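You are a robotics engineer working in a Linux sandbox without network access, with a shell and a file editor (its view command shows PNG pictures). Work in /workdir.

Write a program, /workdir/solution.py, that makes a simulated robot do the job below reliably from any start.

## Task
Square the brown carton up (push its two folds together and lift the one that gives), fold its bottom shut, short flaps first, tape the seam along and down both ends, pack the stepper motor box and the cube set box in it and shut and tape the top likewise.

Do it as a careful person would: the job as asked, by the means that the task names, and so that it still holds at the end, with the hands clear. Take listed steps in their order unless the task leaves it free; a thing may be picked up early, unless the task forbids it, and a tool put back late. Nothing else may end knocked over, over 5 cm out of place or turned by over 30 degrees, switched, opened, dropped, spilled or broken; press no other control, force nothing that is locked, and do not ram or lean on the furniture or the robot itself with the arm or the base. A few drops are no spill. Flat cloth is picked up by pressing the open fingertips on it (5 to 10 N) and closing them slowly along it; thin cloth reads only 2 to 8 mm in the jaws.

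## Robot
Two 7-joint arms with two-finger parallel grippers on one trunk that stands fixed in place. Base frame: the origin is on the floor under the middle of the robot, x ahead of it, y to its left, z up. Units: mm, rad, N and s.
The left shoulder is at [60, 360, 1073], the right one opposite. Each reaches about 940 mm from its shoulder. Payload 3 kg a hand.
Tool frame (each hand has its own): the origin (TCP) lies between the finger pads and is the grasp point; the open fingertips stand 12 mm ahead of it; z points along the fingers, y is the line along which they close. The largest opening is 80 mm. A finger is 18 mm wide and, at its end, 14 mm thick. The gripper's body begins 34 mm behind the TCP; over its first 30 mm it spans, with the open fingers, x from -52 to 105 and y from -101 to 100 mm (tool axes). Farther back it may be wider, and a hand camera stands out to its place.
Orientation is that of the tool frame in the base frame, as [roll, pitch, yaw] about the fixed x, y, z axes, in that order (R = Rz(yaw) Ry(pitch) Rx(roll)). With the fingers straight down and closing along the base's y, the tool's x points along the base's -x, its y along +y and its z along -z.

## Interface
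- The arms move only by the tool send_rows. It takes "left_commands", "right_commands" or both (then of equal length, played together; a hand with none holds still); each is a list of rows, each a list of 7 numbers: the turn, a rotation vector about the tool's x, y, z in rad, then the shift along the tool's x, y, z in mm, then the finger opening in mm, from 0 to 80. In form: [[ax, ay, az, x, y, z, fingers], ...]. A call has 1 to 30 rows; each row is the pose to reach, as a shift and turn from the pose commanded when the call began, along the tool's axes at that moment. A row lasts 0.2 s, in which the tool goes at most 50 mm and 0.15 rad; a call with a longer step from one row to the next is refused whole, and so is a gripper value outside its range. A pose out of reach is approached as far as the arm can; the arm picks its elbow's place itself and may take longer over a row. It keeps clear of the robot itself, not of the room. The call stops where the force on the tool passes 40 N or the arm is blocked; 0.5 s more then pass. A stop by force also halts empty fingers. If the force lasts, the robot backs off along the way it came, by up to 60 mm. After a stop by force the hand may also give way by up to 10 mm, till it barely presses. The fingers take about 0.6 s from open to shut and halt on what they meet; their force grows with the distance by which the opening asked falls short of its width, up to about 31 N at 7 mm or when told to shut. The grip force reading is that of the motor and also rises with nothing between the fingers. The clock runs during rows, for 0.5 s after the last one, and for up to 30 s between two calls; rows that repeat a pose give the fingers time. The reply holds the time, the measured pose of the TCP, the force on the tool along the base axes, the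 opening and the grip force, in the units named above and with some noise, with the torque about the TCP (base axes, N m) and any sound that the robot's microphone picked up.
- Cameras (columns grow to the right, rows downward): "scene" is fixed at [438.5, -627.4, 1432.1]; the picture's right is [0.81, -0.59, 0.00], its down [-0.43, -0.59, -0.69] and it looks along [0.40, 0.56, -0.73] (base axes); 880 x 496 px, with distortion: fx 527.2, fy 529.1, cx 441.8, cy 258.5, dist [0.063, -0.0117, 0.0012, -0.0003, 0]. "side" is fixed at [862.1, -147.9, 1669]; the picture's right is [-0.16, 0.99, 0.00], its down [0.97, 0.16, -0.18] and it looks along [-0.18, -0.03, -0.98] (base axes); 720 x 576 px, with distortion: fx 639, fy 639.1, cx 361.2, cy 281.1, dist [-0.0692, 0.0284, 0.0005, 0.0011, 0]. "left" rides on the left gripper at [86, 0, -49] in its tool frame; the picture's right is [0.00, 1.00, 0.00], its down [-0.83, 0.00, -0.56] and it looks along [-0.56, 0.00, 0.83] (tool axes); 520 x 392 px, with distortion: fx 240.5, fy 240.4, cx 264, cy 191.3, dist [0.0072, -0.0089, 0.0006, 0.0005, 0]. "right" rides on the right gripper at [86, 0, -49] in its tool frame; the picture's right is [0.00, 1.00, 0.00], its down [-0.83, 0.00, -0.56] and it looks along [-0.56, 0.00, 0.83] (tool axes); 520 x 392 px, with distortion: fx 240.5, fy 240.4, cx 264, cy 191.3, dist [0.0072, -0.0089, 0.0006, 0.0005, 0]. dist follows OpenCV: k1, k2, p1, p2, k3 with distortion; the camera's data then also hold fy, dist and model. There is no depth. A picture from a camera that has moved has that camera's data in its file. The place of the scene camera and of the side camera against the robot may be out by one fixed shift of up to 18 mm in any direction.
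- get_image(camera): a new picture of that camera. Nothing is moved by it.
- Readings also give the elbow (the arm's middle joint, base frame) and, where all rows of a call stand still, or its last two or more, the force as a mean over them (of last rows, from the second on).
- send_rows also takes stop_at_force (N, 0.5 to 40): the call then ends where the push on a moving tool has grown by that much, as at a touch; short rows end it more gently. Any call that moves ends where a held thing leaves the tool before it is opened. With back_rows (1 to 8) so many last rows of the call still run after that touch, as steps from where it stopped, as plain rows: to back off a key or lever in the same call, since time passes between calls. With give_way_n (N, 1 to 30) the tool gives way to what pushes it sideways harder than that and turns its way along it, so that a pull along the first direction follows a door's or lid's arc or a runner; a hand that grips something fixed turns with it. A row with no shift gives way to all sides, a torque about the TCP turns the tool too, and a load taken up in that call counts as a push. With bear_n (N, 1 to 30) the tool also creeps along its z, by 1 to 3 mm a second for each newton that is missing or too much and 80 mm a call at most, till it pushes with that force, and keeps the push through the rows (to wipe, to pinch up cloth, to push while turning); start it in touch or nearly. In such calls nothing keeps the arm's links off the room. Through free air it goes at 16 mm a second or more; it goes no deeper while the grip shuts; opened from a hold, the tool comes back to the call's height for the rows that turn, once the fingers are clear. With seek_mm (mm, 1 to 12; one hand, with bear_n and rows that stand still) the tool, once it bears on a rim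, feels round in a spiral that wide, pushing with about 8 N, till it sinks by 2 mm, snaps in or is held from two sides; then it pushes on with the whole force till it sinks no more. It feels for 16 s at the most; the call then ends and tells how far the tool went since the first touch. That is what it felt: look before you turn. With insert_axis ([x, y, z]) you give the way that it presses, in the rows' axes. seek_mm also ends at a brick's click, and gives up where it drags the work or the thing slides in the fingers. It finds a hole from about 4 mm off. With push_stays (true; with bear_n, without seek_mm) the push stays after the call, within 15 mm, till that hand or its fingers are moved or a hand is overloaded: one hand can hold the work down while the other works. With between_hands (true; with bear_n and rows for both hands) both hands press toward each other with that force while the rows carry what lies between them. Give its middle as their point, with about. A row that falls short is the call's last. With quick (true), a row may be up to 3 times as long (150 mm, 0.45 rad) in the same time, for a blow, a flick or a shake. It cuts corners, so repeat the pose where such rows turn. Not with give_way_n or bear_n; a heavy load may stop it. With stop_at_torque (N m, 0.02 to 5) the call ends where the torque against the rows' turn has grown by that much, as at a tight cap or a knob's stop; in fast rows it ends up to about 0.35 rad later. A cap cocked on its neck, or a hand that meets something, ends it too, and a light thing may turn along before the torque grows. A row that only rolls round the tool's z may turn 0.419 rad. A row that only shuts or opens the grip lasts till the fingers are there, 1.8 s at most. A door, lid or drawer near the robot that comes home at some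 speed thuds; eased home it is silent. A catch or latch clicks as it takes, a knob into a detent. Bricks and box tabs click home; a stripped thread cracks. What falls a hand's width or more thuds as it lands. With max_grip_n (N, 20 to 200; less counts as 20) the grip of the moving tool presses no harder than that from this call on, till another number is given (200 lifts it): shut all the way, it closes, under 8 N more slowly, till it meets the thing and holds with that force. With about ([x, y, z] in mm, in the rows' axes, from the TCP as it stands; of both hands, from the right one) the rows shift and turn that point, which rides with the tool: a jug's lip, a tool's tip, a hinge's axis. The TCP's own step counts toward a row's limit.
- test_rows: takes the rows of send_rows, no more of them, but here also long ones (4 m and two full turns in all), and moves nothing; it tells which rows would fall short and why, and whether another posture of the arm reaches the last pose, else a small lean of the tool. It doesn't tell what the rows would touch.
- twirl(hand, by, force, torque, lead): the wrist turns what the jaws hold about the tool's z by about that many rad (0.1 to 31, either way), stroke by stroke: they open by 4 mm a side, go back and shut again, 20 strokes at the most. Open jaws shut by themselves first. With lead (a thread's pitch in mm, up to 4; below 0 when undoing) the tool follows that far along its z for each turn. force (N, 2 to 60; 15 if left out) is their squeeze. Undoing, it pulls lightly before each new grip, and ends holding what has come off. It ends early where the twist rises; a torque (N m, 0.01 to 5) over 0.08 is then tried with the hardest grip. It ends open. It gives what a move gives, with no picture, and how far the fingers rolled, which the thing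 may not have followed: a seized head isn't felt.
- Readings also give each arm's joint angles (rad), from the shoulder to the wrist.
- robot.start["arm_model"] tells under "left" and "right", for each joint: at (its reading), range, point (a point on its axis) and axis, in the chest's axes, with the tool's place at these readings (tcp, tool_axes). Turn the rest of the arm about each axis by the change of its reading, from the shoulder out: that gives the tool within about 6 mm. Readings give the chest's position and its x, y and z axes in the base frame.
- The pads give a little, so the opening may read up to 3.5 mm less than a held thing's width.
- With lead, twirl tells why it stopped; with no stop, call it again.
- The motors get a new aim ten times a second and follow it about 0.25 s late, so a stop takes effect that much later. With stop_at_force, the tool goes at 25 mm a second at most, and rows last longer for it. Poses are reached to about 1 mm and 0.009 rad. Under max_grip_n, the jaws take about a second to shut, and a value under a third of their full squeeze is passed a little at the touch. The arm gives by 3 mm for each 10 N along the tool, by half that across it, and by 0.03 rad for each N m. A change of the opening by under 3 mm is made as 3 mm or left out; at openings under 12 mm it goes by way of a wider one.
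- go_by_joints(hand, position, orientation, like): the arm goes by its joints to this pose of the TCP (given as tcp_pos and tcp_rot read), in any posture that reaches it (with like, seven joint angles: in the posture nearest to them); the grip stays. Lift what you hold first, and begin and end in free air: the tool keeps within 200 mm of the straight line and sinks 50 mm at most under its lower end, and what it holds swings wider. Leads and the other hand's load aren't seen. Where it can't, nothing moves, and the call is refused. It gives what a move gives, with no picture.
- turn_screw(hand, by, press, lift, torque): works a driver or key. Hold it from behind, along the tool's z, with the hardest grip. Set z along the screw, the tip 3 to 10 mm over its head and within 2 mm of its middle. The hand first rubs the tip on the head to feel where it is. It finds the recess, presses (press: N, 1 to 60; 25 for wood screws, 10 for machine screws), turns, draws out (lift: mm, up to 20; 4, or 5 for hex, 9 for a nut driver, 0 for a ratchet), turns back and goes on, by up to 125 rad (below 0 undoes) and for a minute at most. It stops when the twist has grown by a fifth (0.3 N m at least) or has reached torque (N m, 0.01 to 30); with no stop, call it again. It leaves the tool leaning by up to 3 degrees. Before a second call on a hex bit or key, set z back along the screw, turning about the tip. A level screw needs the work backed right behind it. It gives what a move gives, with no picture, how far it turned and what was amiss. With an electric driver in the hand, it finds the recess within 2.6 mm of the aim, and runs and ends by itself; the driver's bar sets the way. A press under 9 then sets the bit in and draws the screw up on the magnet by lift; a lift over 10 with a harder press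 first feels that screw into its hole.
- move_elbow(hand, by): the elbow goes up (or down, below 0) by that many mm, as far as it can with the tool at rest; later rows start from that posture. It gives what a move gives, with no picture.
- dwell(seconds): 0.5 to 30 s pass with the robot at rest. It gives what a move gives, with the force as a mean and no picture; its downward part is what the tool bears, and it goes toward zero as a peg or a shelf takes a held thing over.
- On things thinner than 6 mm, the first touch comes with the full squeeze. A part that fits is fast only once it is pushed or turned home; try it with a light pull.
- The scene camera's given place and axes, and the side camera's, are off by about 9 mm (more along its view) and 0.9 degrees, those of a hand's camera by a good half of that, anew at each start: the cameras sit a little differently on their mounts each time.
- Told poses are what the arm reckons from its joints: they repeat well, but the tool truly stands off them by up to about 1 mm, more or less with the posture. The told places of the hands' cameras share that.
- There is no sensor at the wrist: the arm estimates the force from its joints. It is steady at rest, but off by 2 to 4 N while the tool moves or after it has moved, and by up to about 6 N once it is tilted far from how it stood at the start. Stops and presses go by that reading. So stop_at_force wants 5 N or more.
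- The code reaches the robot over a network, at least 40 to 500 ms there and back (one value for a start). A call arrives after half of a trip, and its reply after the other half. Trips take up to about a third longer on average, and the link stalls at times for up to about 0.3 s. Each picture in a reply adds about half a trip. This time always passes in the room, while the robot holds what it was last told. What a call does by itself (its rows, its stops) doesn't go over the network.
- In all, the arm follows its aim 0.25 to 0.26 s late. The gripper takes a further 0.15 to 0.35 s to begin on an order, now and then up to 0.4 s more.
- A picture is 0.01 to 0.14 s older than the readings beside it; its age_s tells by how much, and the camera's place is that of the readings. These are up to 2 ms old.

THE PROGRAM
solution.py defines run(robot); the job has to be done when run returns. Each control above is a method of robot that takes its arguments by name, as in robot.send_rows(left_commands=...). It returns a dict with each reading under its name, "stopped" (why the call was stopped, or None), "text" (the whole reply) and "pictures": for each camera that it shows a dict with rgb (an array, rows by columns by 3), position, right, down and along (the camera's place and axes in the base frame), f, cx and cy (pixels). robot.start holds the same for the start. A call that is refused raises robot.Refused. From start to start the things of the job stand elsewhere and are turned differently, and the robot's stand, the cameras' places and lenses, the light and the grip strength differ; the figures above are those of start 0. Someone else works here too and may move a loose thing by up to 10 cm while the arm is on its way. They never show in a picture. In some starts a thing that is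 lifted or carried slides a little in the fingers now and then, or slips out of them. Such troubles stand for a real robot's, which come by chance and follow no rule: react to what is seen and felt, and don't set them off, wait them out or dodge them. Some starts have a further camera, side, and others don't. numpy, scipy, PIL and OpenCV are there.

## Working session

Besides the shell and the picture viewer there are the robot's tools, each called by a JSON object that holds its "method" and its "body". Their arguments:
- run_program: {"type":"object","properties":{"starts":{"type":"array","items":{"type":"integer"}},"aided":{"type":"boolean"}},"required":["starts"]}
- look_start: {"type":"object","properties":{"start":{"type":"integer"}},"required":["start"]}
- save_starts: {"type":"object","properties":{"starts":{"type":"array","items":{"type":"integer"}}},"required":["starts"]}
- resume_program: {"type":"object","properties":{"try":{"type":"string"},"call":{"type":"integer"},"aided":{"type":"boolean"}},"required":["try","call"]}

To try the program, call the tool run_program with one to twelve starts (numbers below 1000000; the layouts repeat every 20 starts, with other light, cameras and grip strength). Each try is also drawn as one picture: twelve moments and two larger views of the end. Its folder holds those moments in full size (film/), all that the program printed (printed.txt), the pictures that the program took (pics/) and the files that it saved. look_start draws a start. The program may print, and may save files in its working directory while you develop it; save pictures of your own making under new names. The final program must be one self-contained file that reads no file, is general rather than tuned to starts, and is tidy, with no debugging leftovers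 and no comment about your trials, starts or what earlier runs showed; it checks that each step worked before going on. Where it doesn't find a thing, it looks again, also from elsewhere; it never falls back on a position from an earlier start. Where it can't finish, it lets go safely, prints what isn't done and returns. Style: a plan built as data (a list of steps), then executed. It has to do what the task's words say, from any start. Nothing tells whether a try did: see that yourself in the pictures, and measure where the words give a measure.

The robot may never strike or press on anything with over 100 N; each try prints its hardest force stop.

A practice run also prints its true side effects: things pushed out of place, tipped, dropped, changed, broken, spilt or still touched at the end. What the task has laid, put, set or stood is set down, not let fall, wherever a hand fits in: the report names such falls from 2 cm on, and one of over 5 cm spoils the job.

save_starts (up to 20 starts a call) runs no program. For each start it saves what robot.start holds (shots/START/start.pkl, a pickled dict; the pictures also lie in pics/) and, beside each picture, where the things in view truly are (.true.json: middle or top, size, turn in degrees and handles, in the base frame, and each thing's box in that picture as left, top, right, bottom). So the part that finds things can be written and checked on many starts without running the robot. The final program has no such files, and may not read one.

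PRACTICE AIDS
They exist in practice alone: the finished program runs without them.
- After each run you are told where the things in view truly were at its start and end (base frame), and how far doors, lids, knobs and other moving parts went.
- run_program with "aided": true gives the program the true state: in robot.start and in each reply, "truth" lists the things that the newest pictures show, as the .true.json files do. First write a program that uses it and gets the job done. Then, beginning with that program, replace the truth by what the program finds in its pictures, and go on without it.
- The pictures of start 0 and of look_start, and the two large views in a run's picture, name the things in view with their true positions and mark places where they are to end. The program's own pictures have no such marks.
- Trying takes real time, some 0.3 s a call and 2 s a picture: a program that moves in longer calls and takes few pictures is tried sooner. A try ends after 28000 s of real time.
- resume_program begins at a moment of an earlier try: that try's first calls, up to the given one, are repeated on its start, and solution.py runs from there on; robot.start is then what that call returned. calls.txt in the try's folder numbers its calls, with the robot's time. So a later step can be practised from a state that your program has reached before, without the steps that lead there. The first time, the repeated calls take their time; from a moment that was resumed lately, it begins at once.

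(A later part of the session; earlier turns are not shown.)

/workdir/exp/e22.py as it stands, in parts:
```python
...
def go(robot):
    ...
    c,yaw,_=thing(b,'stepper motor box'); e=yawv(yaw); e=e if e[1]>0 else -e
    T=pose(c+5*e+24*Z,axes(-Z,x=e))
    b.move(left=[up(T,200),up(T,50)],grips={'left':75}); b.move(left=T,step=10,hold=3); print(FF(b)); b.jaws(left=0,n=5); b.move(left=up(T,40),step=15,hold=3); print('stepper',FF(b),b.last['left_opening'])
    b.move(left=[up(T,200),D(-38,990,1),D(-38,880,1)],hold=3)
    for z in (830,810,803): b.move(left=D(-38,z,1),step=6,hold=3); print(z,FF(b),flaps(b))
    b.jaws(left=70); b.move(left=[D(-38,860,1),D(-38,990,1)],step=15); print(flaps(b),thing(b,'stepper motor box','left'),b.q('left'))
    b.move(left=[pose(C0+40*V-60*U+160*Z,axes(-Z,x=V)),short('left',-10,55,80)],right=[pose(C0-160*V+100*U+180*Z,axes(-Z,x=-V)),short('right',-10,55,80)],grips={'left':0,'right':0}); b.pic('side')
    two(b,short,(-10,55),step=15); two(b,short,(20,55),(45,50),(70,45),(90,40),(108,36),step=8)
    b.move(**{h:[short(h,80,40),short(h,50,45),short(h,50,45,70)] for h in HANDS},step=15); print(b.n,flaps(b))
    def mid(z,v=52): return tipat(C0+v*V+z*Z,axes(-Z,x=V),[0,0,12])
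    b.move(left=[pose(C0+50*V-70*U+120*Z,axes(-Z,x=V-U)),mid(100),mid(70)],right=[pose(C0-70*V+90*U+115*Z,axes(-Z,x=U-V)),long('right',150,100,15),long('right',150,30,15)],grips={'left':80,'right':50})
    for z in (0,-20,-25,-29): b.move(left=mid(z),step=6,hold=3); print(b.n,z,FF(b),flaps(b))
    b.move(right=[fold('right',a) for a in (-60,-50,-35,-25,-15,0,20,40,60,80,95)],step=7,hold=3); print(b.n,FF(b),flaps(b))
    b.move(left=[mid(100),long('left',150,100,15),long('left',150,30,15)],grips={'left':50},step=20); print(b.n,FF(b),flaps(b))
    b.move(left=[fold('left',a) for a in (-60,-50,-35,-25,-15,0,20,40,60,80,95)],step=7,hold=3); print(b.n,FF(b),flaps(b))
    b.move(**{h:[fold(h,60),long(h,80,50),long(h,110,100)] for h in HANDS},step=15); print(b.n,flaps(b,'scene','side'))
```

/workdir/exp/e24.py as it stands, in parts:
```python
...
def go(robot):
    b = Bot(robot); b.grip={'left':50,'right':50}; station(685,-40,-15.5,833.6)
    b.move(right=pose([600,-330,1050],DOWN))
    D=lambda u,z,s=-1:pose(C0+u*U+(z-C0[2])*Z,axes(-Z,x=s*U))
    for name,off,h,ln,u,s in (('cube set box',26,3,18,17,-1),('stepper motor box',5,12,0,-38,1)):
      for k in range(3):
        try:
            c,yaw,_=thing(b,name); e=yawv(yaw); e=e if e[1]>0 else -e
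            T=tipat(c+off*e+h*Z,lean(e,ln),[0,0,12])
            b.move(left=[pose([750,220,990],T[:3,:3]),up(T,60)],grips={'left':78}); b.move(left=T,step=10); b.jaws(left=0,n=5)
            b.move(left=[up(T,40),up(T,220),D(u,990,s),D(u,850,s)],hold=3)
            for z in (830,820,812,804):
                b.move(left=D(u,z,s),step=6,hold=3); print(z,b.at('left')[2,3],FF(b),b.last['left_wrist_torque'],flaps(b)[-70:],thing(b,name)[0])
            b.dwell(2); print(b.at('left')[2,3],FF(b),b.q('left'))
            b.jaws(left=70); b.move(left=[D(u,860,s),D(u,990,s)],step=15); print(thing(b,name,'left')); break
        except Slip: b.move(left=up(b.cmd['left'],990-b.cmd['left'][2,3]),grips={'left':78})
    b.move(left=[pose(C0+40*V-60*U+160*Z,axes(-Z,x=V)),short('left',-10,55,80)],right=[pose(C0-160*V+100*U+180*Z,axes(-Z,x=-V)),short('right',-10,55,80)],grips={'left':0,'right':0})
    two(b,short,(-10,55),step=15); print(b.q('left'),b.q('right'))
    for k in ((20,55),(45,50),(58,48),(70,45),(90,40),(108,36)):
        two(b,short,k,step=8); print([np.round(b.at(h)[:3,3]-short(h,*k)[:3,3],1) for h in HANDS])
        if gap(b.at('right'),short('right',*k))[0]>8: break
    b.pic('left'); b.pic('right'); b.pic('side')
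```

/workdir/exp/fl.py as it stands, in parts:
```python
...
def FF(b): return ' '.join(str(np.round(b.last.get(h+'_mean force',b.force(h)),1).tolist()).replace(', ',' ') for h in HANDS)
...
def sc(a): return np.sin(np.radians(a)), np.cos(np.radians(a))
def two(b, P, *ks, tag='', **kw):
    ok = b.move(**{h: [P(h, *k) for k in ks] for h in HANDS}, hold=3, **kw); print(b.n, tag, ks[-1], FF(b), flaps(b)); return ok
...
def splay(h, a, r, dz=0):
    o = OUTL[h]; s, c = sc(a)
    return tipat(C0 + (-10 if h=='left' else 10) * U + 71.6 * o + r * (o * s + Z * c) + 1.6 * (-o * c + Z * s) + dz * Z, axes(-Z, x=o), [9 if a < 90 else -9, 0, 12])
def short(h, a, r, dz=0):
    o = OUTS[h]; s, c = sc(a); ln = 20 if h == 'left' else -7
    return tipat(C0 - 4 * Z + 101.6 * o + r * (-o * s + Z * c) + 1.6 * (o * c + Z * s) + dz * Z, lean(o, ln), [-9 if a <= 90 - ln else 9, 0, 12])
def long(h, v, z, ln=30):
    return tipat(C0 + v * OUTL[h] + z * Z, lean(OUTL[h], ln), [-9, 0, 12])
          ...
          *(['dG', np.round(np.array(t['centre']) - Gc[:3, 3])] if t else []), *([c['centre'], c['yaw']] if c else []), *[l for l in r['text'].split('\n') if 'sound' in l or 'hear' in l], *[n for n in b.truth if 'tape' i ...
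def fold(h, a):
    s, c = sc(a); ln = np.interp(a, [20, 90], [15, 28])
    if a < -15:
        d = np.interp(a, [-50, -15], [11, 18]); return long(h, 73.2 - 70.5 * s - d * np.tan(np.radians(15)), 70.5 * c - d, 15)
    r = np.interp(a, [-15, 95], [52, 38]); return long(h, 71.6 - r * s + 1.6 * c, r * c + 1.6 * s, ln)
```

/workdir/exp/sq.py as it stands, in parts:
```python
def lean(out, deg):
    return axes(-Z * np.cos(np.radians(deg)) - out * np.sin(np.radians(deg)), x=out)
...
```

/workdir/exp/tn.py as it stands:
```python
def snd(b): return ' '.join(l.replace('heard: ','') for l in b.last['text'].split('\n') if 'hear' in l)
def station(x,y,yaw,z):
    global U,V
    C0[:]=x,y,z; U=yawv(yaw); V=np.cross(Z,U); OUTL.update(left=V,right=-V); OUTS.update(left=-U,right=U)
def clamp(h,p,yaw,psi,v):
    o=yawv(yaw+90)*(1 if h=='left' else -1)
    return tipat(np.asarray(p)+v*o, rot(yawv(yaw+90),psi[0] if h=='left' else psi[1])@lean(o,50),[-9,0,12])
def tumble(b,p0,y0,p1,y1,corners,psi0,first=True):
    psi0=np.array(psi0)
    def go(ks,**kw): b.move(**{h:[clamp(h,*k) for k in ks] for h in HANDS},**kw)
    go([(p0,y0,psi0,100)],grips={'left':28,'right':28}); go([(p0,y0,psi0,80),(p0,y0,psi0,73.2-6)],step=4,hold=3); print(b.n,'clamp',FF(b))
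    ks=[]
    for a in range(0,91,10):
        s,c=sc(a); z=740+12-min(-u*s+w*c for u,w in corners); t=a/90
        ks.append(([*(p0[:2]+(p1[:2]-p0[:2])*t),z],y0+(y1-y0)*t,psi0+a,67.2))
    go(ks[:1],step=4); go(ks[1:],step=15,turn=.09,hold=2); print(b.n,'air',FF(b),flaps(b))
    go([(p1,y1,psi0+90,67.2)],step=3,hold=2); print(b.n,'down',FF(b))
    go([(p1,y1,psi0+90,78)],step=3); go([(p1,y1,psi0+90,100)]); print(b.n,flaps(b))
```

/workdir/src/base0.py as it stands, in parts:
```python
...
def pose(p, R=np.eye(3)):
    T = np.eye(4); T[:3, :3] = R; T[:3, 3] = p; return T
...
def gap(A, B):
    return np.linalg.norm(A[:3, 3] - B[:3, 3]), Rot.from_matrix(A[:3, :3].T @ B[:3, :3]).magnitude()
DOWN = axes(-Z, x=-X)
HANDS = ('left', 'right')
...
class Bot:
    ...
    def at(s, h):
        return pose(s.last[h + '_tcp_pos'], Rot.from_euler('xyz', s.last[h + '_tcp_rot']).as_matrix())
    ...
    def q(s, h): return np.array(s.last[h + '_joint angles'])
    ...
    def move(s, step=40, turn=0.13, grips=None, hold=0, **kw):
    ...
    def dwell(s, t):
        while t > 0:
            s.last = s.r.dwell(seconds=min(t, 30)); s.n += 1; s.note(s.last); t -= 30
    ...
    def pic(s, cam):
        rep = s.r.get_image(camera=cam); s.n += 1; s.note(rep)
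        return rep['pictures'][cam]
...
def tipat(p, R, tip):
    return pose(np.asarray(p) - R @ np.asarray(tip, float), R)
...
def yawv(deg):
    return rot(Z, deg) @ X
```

{"method": "resume_program", "body": {"try": "026_start15", "call": 227, "aided": true}}

```text
start 15: the program ran to its end; ended at 556 s after 6 calls; force stops 1, the hardest at 52 N; side effects: kit carton front top is still touched; kit cubes is still touched; picture: runs/028_start15/film.png
truly, at the start (base frame, mm): brown carton middle [693.0, -51.0, 742.0], turned -97.0 degrees; stepper motor box middle [727.0, 267.0, 765.0], turned -92.0 degrees; brown carton inside top [653.0, -46.0, 813.0], turned -97.0 degrees; cube set box middle [880.0, 78.0, 755.0], turned 52.0 degrees; brown carton back bottom flap middle [595.0, -180.0, 751.0], turned to 0.0 degrees (shut 90.0, open 0.0); brown carton back wall middle [675.0, -190.0, 751.0], turned to 178.0 degrees (shut 90.0, open 0.0); brown carton right wall middle [672.0, -220.0, 744.0], turned to 2.0 degrees (shut 90.0, open 0.0); brown carton back top flap middle [756.0, -200.0, 751.0], turned to 0.0 degrees (shut 90.0, open 0.0); brown carton front bottom flap middle [612.0, -41.0, 742.0], turned to 0.0 degrees (shut 90.0, open 0.0); brown carton right top flap middle [749.0, -229.0, 744.0], turned to -0.0 degrees (shut 90.0, open 0.0); brown carton left bottom flap middle [619.0, -12.0, 748.0], turned to 0.0 degrees (shut 90.0, open 0.0); brown carton left wall middle [696.0, -21.0, 748.0], turned to 2.0 degrees (shut 90.0, open 0.0); brown carton front top flap middle [773.0, -61.0, 742.0], turned to 0.0 degrees (shut 90.0, open 0.0); brown carton left top flap middle [773.0, -31.0, 748.0], turned to 0.0 degrees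 (shut 90.0, open 0.0)
truly, at the end (base frame, mm): brown carton middle [692.0, -16.0, 787.0], turned -16.0 degrees; stepper motor box middle [702.0, 303.0, 765.0], turned -95.0 degrees; brown carton inside top [671.0, -89.0, 755.0], turned -16.0 degrees; cube set box middle [731.0, -52.0, 903.0], turned 165.0 degrees; brown carton front top flap middle [694.0, -8.0, 868.0], turned to -0.5 degrees (shut 90.0, open 0.0); brown carton right top flap middle [774.0, -105.0, 872.0], turned to 0.0 degrees (shut 90.0, open 0.0); brown carton back top flap middle [658.0, -146.0, 883.0], turned to -0.2 degrees (shut 90.0, open 0.0); brown carton left top flap middle [578.0, -50.0, 872.0], turned to 0.1 degrees (shut 90.0, open 0.0); brown carton right wall middle [772.0, -113.0, 795.0], turned to 88.5 degrees (shut 90.0, open 0.0); brown carton back wall middle [656.0, -155.0, 802.0], turned to 91.5 degrees (shut 90.0, open 0.0); brown carton front bottom flap middle [681.0, -55.0, 746.0], turned to 90.5 degrees (shut 90.0, open 0.0); brown carton right bottom flap middle [736.0, -108.0, 755.0], turned to 92.9 degrees (shut 90.0, open 0.0); brown carton left wall middle [576.0, -58.0, 795.0], turned to 88.5 degrees (shut 90.0, open 0.0); brown carton back bottom flap middle [664.0, -125.0, 753.0], turned to 90.2 degrees (shut 90.0, open 0.0); brown carton left bottom flap middle [609.0, -71.0, 755.0], turned to 93.4 degrees (shut 90.0, open 0.0); carton leaflet middle [1095.0, -169.0, 873.0], turned -91.0 degrees
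truly, parts that move: brown carton back bottom flap turns from 90 (shut) to 0 (open) degrees: 0 at the start, 0 to 90.2 on the way, 90.2 at the end; brown carton back wall turns from 90 (shut) to 0 (open) degrees: 178 at the start, 91.5 to 178 on the way, 91.5 at the end; brown carton right wall turns from 90 (shut) to 0 (open) degrees: 2 at the start, 2 to 88.5 on the way, 88.5 at the end; brown carton back top flap turns from 90 (shut) to 0 (open) degrees: 0 at the start, -0.2 to 1.1 on the way, -0.2 at the end; brown carton front bottom flap turns from 90 (shut) to 0 (open) degrees: 0 at the start, 0 to 90.5 on the way, 90.5 at the end; brown carton right top flap turns from 90 (shut) to 0 (open) degrees: -0 at the start, -0 to -0 on the way, 0 at the end; brown carton left bottom flap turns from 90 (shut) to 0 (open) degrees: 0 at the start, 0 to 93.7 on the way, 93.4 at the end; brown carton left wall turns from 90 (shut) to 0 (open) degrees: 2 at the start, 2 to 88.5 on the way, 88.5 at the end
  ! 233 stops so far: 1, the hardest at 52 N
stopped: stopped in row 24 (left hand): the force on the tool passed its limit at 52 N (the reading
```

```bash
cd /workdir; python - <<'E'
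s=open('exp/e24.py').read()
s=s.replace("N0=227","N0=204").replace("    b.move(right=pose([600,-330,1050],DOWN))\n","""    b.move(**{h:splay(h,-6,55,60) for h in HANDS},grips={'left':50,'right':50})
    two(b,splay,(-6,55),(20,55),(45,55),(72,55),step=10); two(b,splay,(30,55),(10,55),(10,55,70),step=10)
    b.move(right=pose([600,-330,1050],DOWN))
""")
s=s.replace("(('cube set box',26,3,18,17,-1),('stepper motor box',5,12,0,-38,1)):\n","""(('stepper motor box',5,12,0,-38,1),('cube set box',26,3,18,17,-1)):
      if ln:
        P=lambda x,y,z:tipat([x,y,z],lean(yawv(110),35),[9,0,12])
        b.move(left=[P(780,200,990),P(880,78,950),P(880,78,778)],grips={'left':14}); b.move(left=P(880,78,767),step=3); b.move(left=[P(850,170,767),P(730,250,767)],step=8); b.move(left=P(730,250,980))
""")
open('exp/e24.py','w').write(s)
E
./mk.sh src/base0.py exp/sq.py exp/gun.py exp/fl.py exp/tn.py exp/e24.py;  TRUTH="[dict(name='cube set box',centre=[730,250,755],yaw=52,tilt=0),dict(name='stepper motor box',centre=[727,267,765],yaw=-92,tilt=0)]" python -W ignore dry.py tmp/st.pkl | grep -E '#|Err|STEP'
```

```text
  #1  {} (5, 'cam', 'cam') l m0.61 [690.  16. 960.] [ 0.1  0.7  0.5  1.4 -0.4  1.1 -1.1] r m0.73 [680. -96. 960.] [-0.2  0.6  0.7  1.7 -0.5  1.1 -0.6]
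  #2  {} (5, 'cam', 'cam') l m0.63 [706.  73. 864.] [ 0.1  0.8  0.4  1.5 -0.4  0.9 -1.2] r m0.86 [ 664. -153.  864.] [-0.2  0.6  0.6  1.9 -0.5  0.8 -0.7]
  #28 BAD {'left': (22, 27)} (123, 'hand', 'hand') l m0.00 [880.  78. 793.] [ 0.   1.4  0.6  0.8  0.   0.7 -1.2]
  #29 BAD {'left': (0, 3)} (409, 'fore', 'hand') l m0.00 [880.  78. 782.] [ 0.   1.4  0.6  0.8  0.   0.7 -1.2]
  #30 BAD {'left': (0, 3)} (416, 'fore', 'hand') l m0.00 [743. 241. 782.] [-0.3  0.9  0.4  1.7  0.6  0.4 -1.8]
```

{"method": "resume_program", "body": {"try": "023_start15", "call": 204, "aided": true}}

```text
start 15: the program crashed; ended at 561 s after 38 calls; force stops 0; side effects: none; picture: runs/029_start15/film.png
truly, at the start (base frame, mm): brown carton middle [693.0, -51.0, 742.0], turned -97.0 degrees; stepper motor box middle [727.0, 267.0, 765.0], turned -92.0 degrees; brown carton inside top [653.0, -46.0, 813.0], turned -97.0 degrees; cube set box middle [880.0, 78.0, 755.0], turned 52.0 degrees; brown carton back bottom flap middle [595.0, -180.0, 751.0], turned to 0.0 degrees (shut 90.0, open 0.0); brown carton back wall middle [675.0, -190.0, 751.0], turned to 178.0 degrees (shut 90.0, open 0.0); brown carton right wall middle [672.0, -220.0, 744.0], turned to 2.0 degrees (shut 90.0, open 0.0); brown carton back top flap middle [756.0, -200.0, 751.0], turned to 0.0 degrees (shut 90.0, open 0.0); brown carton front bottom flap middle [612.0, -41.0, 742.0], turned to 0.0 degrees (shut 90.0, open 0.0); brown carton right top flap middle [749.0, -229.0, 744.0], turned to -0.0 degrees (shut 90.0, open 0.0); brown carton left bottom flap middle [619.0, -12.0, 748.0], turned to 0.0 degrees (shut 90.0, open 0.0); brown carton left wall middle [696.0, -21.0, 748.0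], turned to 2.0 degrees (shut 90.0, open 0.0); brown carton front top flap middle [773.0, -61.0, 742.0], turned to 0.0 degrees (shut 90.0, open 0.0); brown carton left top flap middle [773.0, -31.0, 748.0], turned to 0.0 degrees (shut 90.0, open 0.0)
truly, at the end (base frame, mm): brown carton middle [703.0, 30.0, 787.0], turned -16.0 degrees; stepper motor box middle [646.0, -31.0, 772.0], turned 165.0 degrees; brown carton inside top [683.0, -39.0, 748.0], turned -16.0 degrees; cube set box middle [880.0, 78.0, 755.0], turned 52.0 degrees; brown carton front top flap middle [708.0, 49.0, 863.0], turned to -33.7 degrees (shut 90.0, open 0.0); brown carton right top flap middle [783.0, -67.0, 865.0], turned to 0.0 degrees (shut 90.0, open 0.0); brown carton right wall middle [783.0, -67.0, 787.0], turned to 88.5 degrees (shut 90.0, open 0.0); brown carton front bottom flap middle [693.0, -4.0, 742.0], turned to 90.3 degrees (shut 90.0, open 0.0); brown carton back top flap middle [662.0, -129.0, 863.0], turned to -33.8 degrees (shut 90.0, open 0.0); brown carton right bottom flap middle [749.0, -58.0, 748.0], turned to 93.3 degrees (shut 90.0, open 0.0); brown carton left top flap middle [587.0, -13.0, 865.0], turned to 0.1 degrees (shut 90.0, open 0.0); brown carton left wall middle [587.0, -13.0, 787.0], turned to 88.5 degrees (shut 90.0, open 0.0); brown carton left bottom flap middle [622.0, -21.0, 746.0], turned to 89.9 degrees (shut 90.0, open 0.0); brown carton back bottom flap middle [677.0, -75.0, 742.0], turned to 90.1 degrees (shut 90.0, open 0.0); brown carton back wall middle [667.0, -109.0, 787.0], turned to 91.5 degrees (shut 90.0, open 0.0); red tape gun middle [851.0, -501.0, 769.0], turned 8.0 degrees
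truly, parts that move: brown carton back bottom flap turns from 90 (shut) to 0 (open) degrees: 0 at the start, 0 to 90.2 on the way, 90.1 at the end; brown carton back wall turns from 90 (shut) to 0 (open) degrees: 178 at the start, 91.5 to 178 on the way, 91.5 at the end; brown carton right wall turns from 90 (shut) to 0 (open) degrees: 2 at the start, 2 to 88.5 on the way, 88.5 at the end; brown carton back top flap turns from 90 (shut) to 0 (open) degrees: 0 at the start, -68.5 to 1.1 on the way, -33.8 at the end; brown carton front bottom flap turns from 90 (shut) to 0 (open) degrees: 0 at the start, 0 to 90.5 on the way, 90.3 at the end; brown carton right top flap turns from 90 (shut) to 0 (open) degrees: -0 at the start, -0 to -0 on the way, 0 at the end; brown carton left bottom flap turns from 90 (shut) to 0 (open) degrees: 0 at the start, 0 to 93.7 on the way, 89.9 at the end; brown carton left wall turns from 90 (shut) to 0 (open) degrees: 2 at the start, 2 to 88.5 on the way, 88.5 at the end
lb=93 lw=88 rb=93 rw=88
830 830.9 [-0.4 -1.7 -1.0] [-1.7 -2.7 0.4] [0.21, 0.09, 0.23] 0, 787.0] y-16.0 t90 kb=90 kt=-37 fb=90 ft=-36 lb=93 lw=88 rb=93 rw=88 [645. -29. 806.]
820 823.1 [-0.7 -0.5 2.1] [-1.7 -2.7 0.4] [0.14, 0.07, 0.29] 0, 787.0] y-16.0 t90 kb=90 kt=-44 fb=90 ft=-43 lb=93 lw=88 rb=93 rw=88 [646. -29. 799.]
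812 818.1 [-1.1 -0.6 6.3] [-1.7 -2.7 0.4] [0.12, 0.23, 0.26] 0, 787.0] y-16.0 t90 kb=90 kt=-52 fb=90 ft=-48 lb=93 lw=88 rb=93 rw=88 [646. -30. 794.]
804 813.7 [-1.3 -0.4 12.3] [-1.7 -2.8 0.4] [0.15, 0.2, 0.23] 0, 787.0] y-16.0 t90 kb=90 kt=-59 fb=90 ft=-55 lb=93 lw=88 rb=93 rw=88 [647. -31. 789.]
813.7 [-1.3 -0.5 12.2] [-1.7 -2.8 0.4] [-0.007  1.025  0.777  1.478 -0.815  0.97  -2.414]
short left 14.8 0.01
(array([646., -31., 772.]), 165.0, 0)
  ! 232 left hand out of reach, approached as far as the arm can: row 28 (row 28: the arm is stretched; short by 34.0 mm and 0.0 rad)
short left 35.8 0.007
  ! 233 left hand out of reach, approached as far as the arm can: row 6 (row 6: the arm is stretched; short by 4.0 mm and 0.0 rad)
short left 32.5 0.006
  ! 238 left hand out of reach, approached as far as the arm can: row 13 (row 13: the arm is stretched; short by 36.0 mm and 0.0 rad)
short left 142.3 0.005
  ! 239 left hand out of reach, approached as far as the arm can: row 1 (row 1: the arm is stretched; short by 8.0 mm and 0.0 rad)
short left 184.9 0.005
  ! 241 left hand out of reach, approached as far as the arm can: row 1 (row 1: the arm is stretched; short by 37.0 mm and 0.0 rad)
short left 248.8 1.975
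Traceback (most recent call last):
  File "solution.py", line 217, in run
    try: go(robot)
         ~~^^^^^^^
  File "solution.py", line 236, in go
    b.move(left=[up(T,40),up(T,220),D(u,990,s),D(u,850,s)],hold=3)
    ~~~~~~^^^^^^^^^^^^^^^^^^^^^^^^^^^^^^^^^^^^^^^^^^^^^^^^^^^^^^^^
  File "solution.py", line 91, in move
    return s.rows(paths, grips, **kw)
           ~~~~~~^^^^^^^^^^^^^^^^^^^^
  File "solution.py", line 62, in rows
    rep = s.r.send_rows(**args, **kw); s.n += 1
Refused: row 1 steps farther than a row can; nothing moved
```

```bash
cd /workdir
python - <<'E'
s=open('exp/fl.py').read()
a=s.index("def fold(h, a):")
s=s[:a]+'''def fold(h, a):
    s, c = sc(a); ln = np.interp(a, [-40, -15, 20, 90], [0, 15, 15, 28])
    if a < -15:
        d = np.interp(a, [-50, -15], [11, 18]); return long(h, 73.2 - 70.5 * s - d * np.tan(np.radians(ln)), 70.5 * c - d, ln)
    r = np.interp(a, [-15, 95], [52, 38]); return long(h, 71.6 - r * s + 1.6 * c, r * c + 1.6 * s, ln)
'''
open('exp/fl.py','w').write(s)
s=open('exp/e24.py').read()
a=s.index("      if ln:"); b=s.index("      for k in range(3)")
s=s[:a]+s[b:]
s=s.replace(",('cube set box',26,3,18,17,-1))",",)").replace("(830,820,812,804)","(810,798,789)").replace("            b.dwell(2); print(b.at('left')[2,3],FF(b),b.q('left'))\n","")
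s=s[:s.index("    for k in ((20,55)")]+'''    for k in ((20,55),(45,50),(70,45),(90,40),(108,36)):
        two(b,short,k,step=8)
        if gap(b.at('right'),short('right',*k))[0]>10: print([np.round(b.at(h)[:3,3]-short(h,*k)[:3,3],1) for h in HANDS],b.q('left'),b.q('right')); b.pic('left'); b.pic('right'); b.pic('side'); return
'''
t=open('exp/e22.py').read(); s+=t[t.index("    b.move(**{h:[short(h,80,40)"):].replace("100,15)","100,0)").replace("30,15)","25,0)").replace("(0,-20,-25,-29)","(0,-25,-32,-38)").replace("(-60,-50,-35,-25,","(-60,-50,-40,-32,-25,")
open('exp/e24.py','w').write(s)
E
./mk.sh src/base0.py exp/sq.py exp/gun.py exp/fl.py exp/tn.py exp/e24.py;  TRUTH="[dict(name='cube set box',centre=[730,250,755],yaw=52,tilt=0),dict(name='stepper motor box',centre=[727,267,765],yaw=-92,tilt=0)]" python -W ignore dry.py tmp/st.pkl | grep -E '#|Err|STEP'
```

```text
  #1  {} (5, 'cam', 'cam') l m0.61 [690.  16. 960.] [ 0.1  0.7  0.5  1.4 -0.4  1.1 -1.1] r m0.73 [680. -96. 960.] [-0.2  0.6  0.7  1.7 -0.5  1.1 -0.6]
  #2  {} (5, 'cam', 'cam') l m0.63 [706.  73. 864.] [ 0.1  0.8  0.4  1.5 -0.4  0.9 -1.2] r m0.86 [ 664. -153.  864.] [-0.2  0.6  0.6  1.9 -0.5  0.8 -0.7]
  #51  {} (24, 'cam', 'cam') l m0.58 [727. 113. 871.] [ 0.2  0.7  0.2  1.5 -0.2  0.9 -1.4]
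```

{"method": "resume_program", "body": {"try": "023_start15", "call": 204, "aided": true}}

```text
start 15: the program ran to its end; ended at 546 s after 35 calls; force stops 0; side effects: kit carton left top is still touched; kit carton right top is still touched; picture: runs/030_start15/film.png
truly, at the start (base frame, mm): brown carton middle [693.0, -51.0, 742.0], turned -97.0 degrees; stepper motor box middle [727.0, 267.0, 765.0], turned -92.0 degrees; brown carton inside top [653.0, -46.0, 813.0], turned -97.0 degrees; cube set box middle [880.0, 78.0, 755.0], turned 52.0 degrees; brown carton back bottom flap middle [595.0, -180.0, 751.0], turned to 0.0 degrees (shut 90.0, open 0.0); brown carton back wall middle [675.0, -190.0, 751.0], turned to 178.0 degrees (shut 90.0, open 0.0); brown carton right wall middle [672.0, -220.0, 744.0], turned to 2.0 degrees (shut 90.0, open 0.0); brown carton back top flap middle [756.0, -200.0, 751.0], turned to 0.0 degrees (shut 90.0, open 0.0); brown carton front bottom flap middle [612.0, -41.0, 742.0], turned to 0.0 degrees (shut 90.0, open 0.0); brown carton right top flap middle [749.0, -229.0, 744.0], turned to -0.0 degrees (shut 90.0, open 0.0); brown carton left bottom flap middle [619.0, -12.0, 748.0], turned to 0.0 degrees (shut 90.0, open 0.0); brown carton left wall middle [696.0, -21.0, 748.0], turned to 2.0 degrees (shut 90.0, open 0.0); brown carton front top flap middle [773.0, -61.0, 742.0], turned to 0.0 degrees (shut 90.0, open 0.0); brown carton left top flap middle [773.0, -31.0, 748.0], turned to 0.0 degrees (shut 90.0, open 0.0)
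truly, at the end (base frame, mm): brown carton middle [703.0, 31.0, 787.0], turned -15.0 degrees; stepper motor box middle [652.0, -33.0, 772.0], turned 165.0 degrees; brown carton inside top [684.0, -38.0, 748.0], turned -15.0 degrees; cube set box middle [880.0, 78.0, 755.0], turned 52.0 degrees; brown carton left top flap middle [620.0, -20.0, 843.0], turned to 66.9 degrees (shut 90.0, open 0.0); brown carton right top flap middle [755.0, -58.0, 849.0], turned to 56.5 degrees (shut 90.0, open 0.0); brown carton left wall middle [588.0, -12.0, 787.0], turned to 88.5 degrees (shut 90.0, open 0.0); brown carton right wall middle [784.0, -66.0, 787.0], turned to 88.5 degrees (shut 90.0, open 0.0); brown carton left bottom flap middle [622.0, -20.0, 746.0], turned to 90.0 degrees (shut 90.0, open 0.0); brown carton back top flap middle [663.0, -130.0, 861.0], turned to -39.4 degrees (shut 90.0, open 0.0); brown carton front top flap middle [709.0, 52.0, 861.0], turned to -37.5 degrees (shut 90.0, open 0.0); brown carton right bottom flap middle [750.0, -57.0, 748.0], turned to 93.2 degrees (shut 90.0, open 0.0); brown carton back wall middle [669.0, -108.0, 787.0], turned to 91.5 degrees (shut 90.0, open 0.0); brown carton front bottom flap middle [694.0, -3.0, 742.0], turned to 90.3 degrees (shut 90.0, open 0.0); brown carton back bottom flap middle [678.0, -74.0, 742.0], turned to 90.1 degrees (shut 90.0, open 0.0); carton leaflet middle [1095.0, -169.0, 873.0], turned -91.0 degrees
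truly, parts that move: brown carton back bottom flap turns from 90 (shut) to 0 (open) degrees: 0 at the start, 0 to 90.2 on the way, 90.1 at the end; brown carton back wall turns from 90 (shut) to 0 (open) degrees: 178 at the start, 91.5 to 178 on the way, 91.5 at the end; brown carton right wall turns from 90 (shut) to 0 (open) degrees: 2 at the start, 2 to 88.5 on the way, 88.5 at the end; brown carton back top flap turns from 90 (shut) to 0 (open) degrees: 0 at the start, -78.6 to 1.1 on the way, -39.4 at the end; brown carton front bottom flap turns from 90 (shut) to 0 (open) degrees: 0 at the start, 0 to 90.5 on the way, 90.3 at the end; brown carton right top flap turns from 90 (shut) to 0 (open) degrees: -0 at the start, -0 to 56.5 on the way, 56.5 at the end; brown carton left bottom flap turns from 90 (shut) to 0 (open) degrees: 0 at the start, 0 to 93.7 on the way, 90 at the end; brown carton left wall turns from 90 (shut) to 0 (open) degrees: 2 at the start, 2 to 88.5 on the way, 88.5 at the end
206  (72, 55) [1.1 -4.1 3.8] [1.4 3.9 5.1] [702.0, 30.0, 787.0] y-15.0 t90 kb=90 kt=-68 fb=90 ft=-67 lb=93 lw=88 rb=93 rw=88
208  (10, 55, 70) [0.0 0.6 -1.2] [-1.4 -1.6 -2.4] [702.0, 30.0, 787.0] y-15.0 t90 kb=90 kt=-33 fb=90 ft=-33 lb=93 lw=88 rb=93 rw=88
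810 816.9 [0.2 -0.3 8.2] [-1.1 -0.7 0.6] [0.1, 0.44, 0.26] 0, 787.0] y-15.0 t90 kb=90 kt=-53 fb=90 ft=-51 lb=93 lw=88 rb=93 rw=88 [646. -31. 790.]
798 810.4 [-2.0 -0.0 18.0] [-1.1 -0.7 0.6] [0.26, 0.17, 0.32] 0, 787.0] y-15.0 t90 kb=90 kt=-65 fb=90 ft=-61 lb=93 lw=88 rb=93 rw=88 [647. -31. 783.]
789 805.1 [-2.9 1.2 25.1] [-1.1 -0.7 0.6] [0.27, 0.11, 0.27] 0, 787.0] y-15.0 t90 kb=90 kt=-78 fb=90 ft=-74 lb=93 lw=88 rb=93 rw=88 [648. -32. 778.]
short left 26.3 0.025
(array([650., -33., 772.]), 165.0, 0)
229  (-10, 55) [0.4 -0.1 -1.8] [-0.5 -0.5 -0.9] [701.0, 32.0, 787.0] y-15.0 t90 kb=90 kt=-39 fb=90 ft=-37 lb=90 lw=88 rb=93 rw=88
[ 0.291  0.412  0.312  2.131 -0.705  0.349  0.929] [-0.079  1.164  0.899  1.018 -0.955  1.22  -2.149]
231  (20, 55) [-4.9 0.2 -0.7] [5.7 -2.2 -2.1] [704.0, 31.0, 787.0] y-15.0 t90 kb=90 kt=-39 fb=90 ft=-37 lb=90 lt=19 lw=88 rb=93 rt=18 rw=88
233  (45, 50) [-1.7 -0.2 4.0] [2.2 -0.0 5.8] [704.0, 31.0, 787.0] y-15.0 t90 kb=90 kt=-39 fb=90 ft=-37 lb=90 lt=43 lw=88 rb=93 rt=41 rw=88
  ! 235 right hand out of reach, approached as far as the arm can: row 3 (row 3: the arm would meet the other arm; short by 7.0 mm and 0.0 rad)
short right 11.1 0.006
235  (70, 45) [2.6 -0.1 4.5] [-1.8 -0.2 5.5] [703.0, 31.0, 787.0] y-15.0 t90 kb=90 kt=-39 fb=90 ft=-37 lb=90 lt=66 lw=88 rb=93 rt=56 rw=88
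[array([ 2.5, -0.8,  3.4]), array([ 2.8, -0. , 10.7])] [ 0.319  0.595  0.267  1.929 -0.723  0.363  0.897] [-0.318  1.386  1.344  1.285 -1.443  1.361 -1.923]
```

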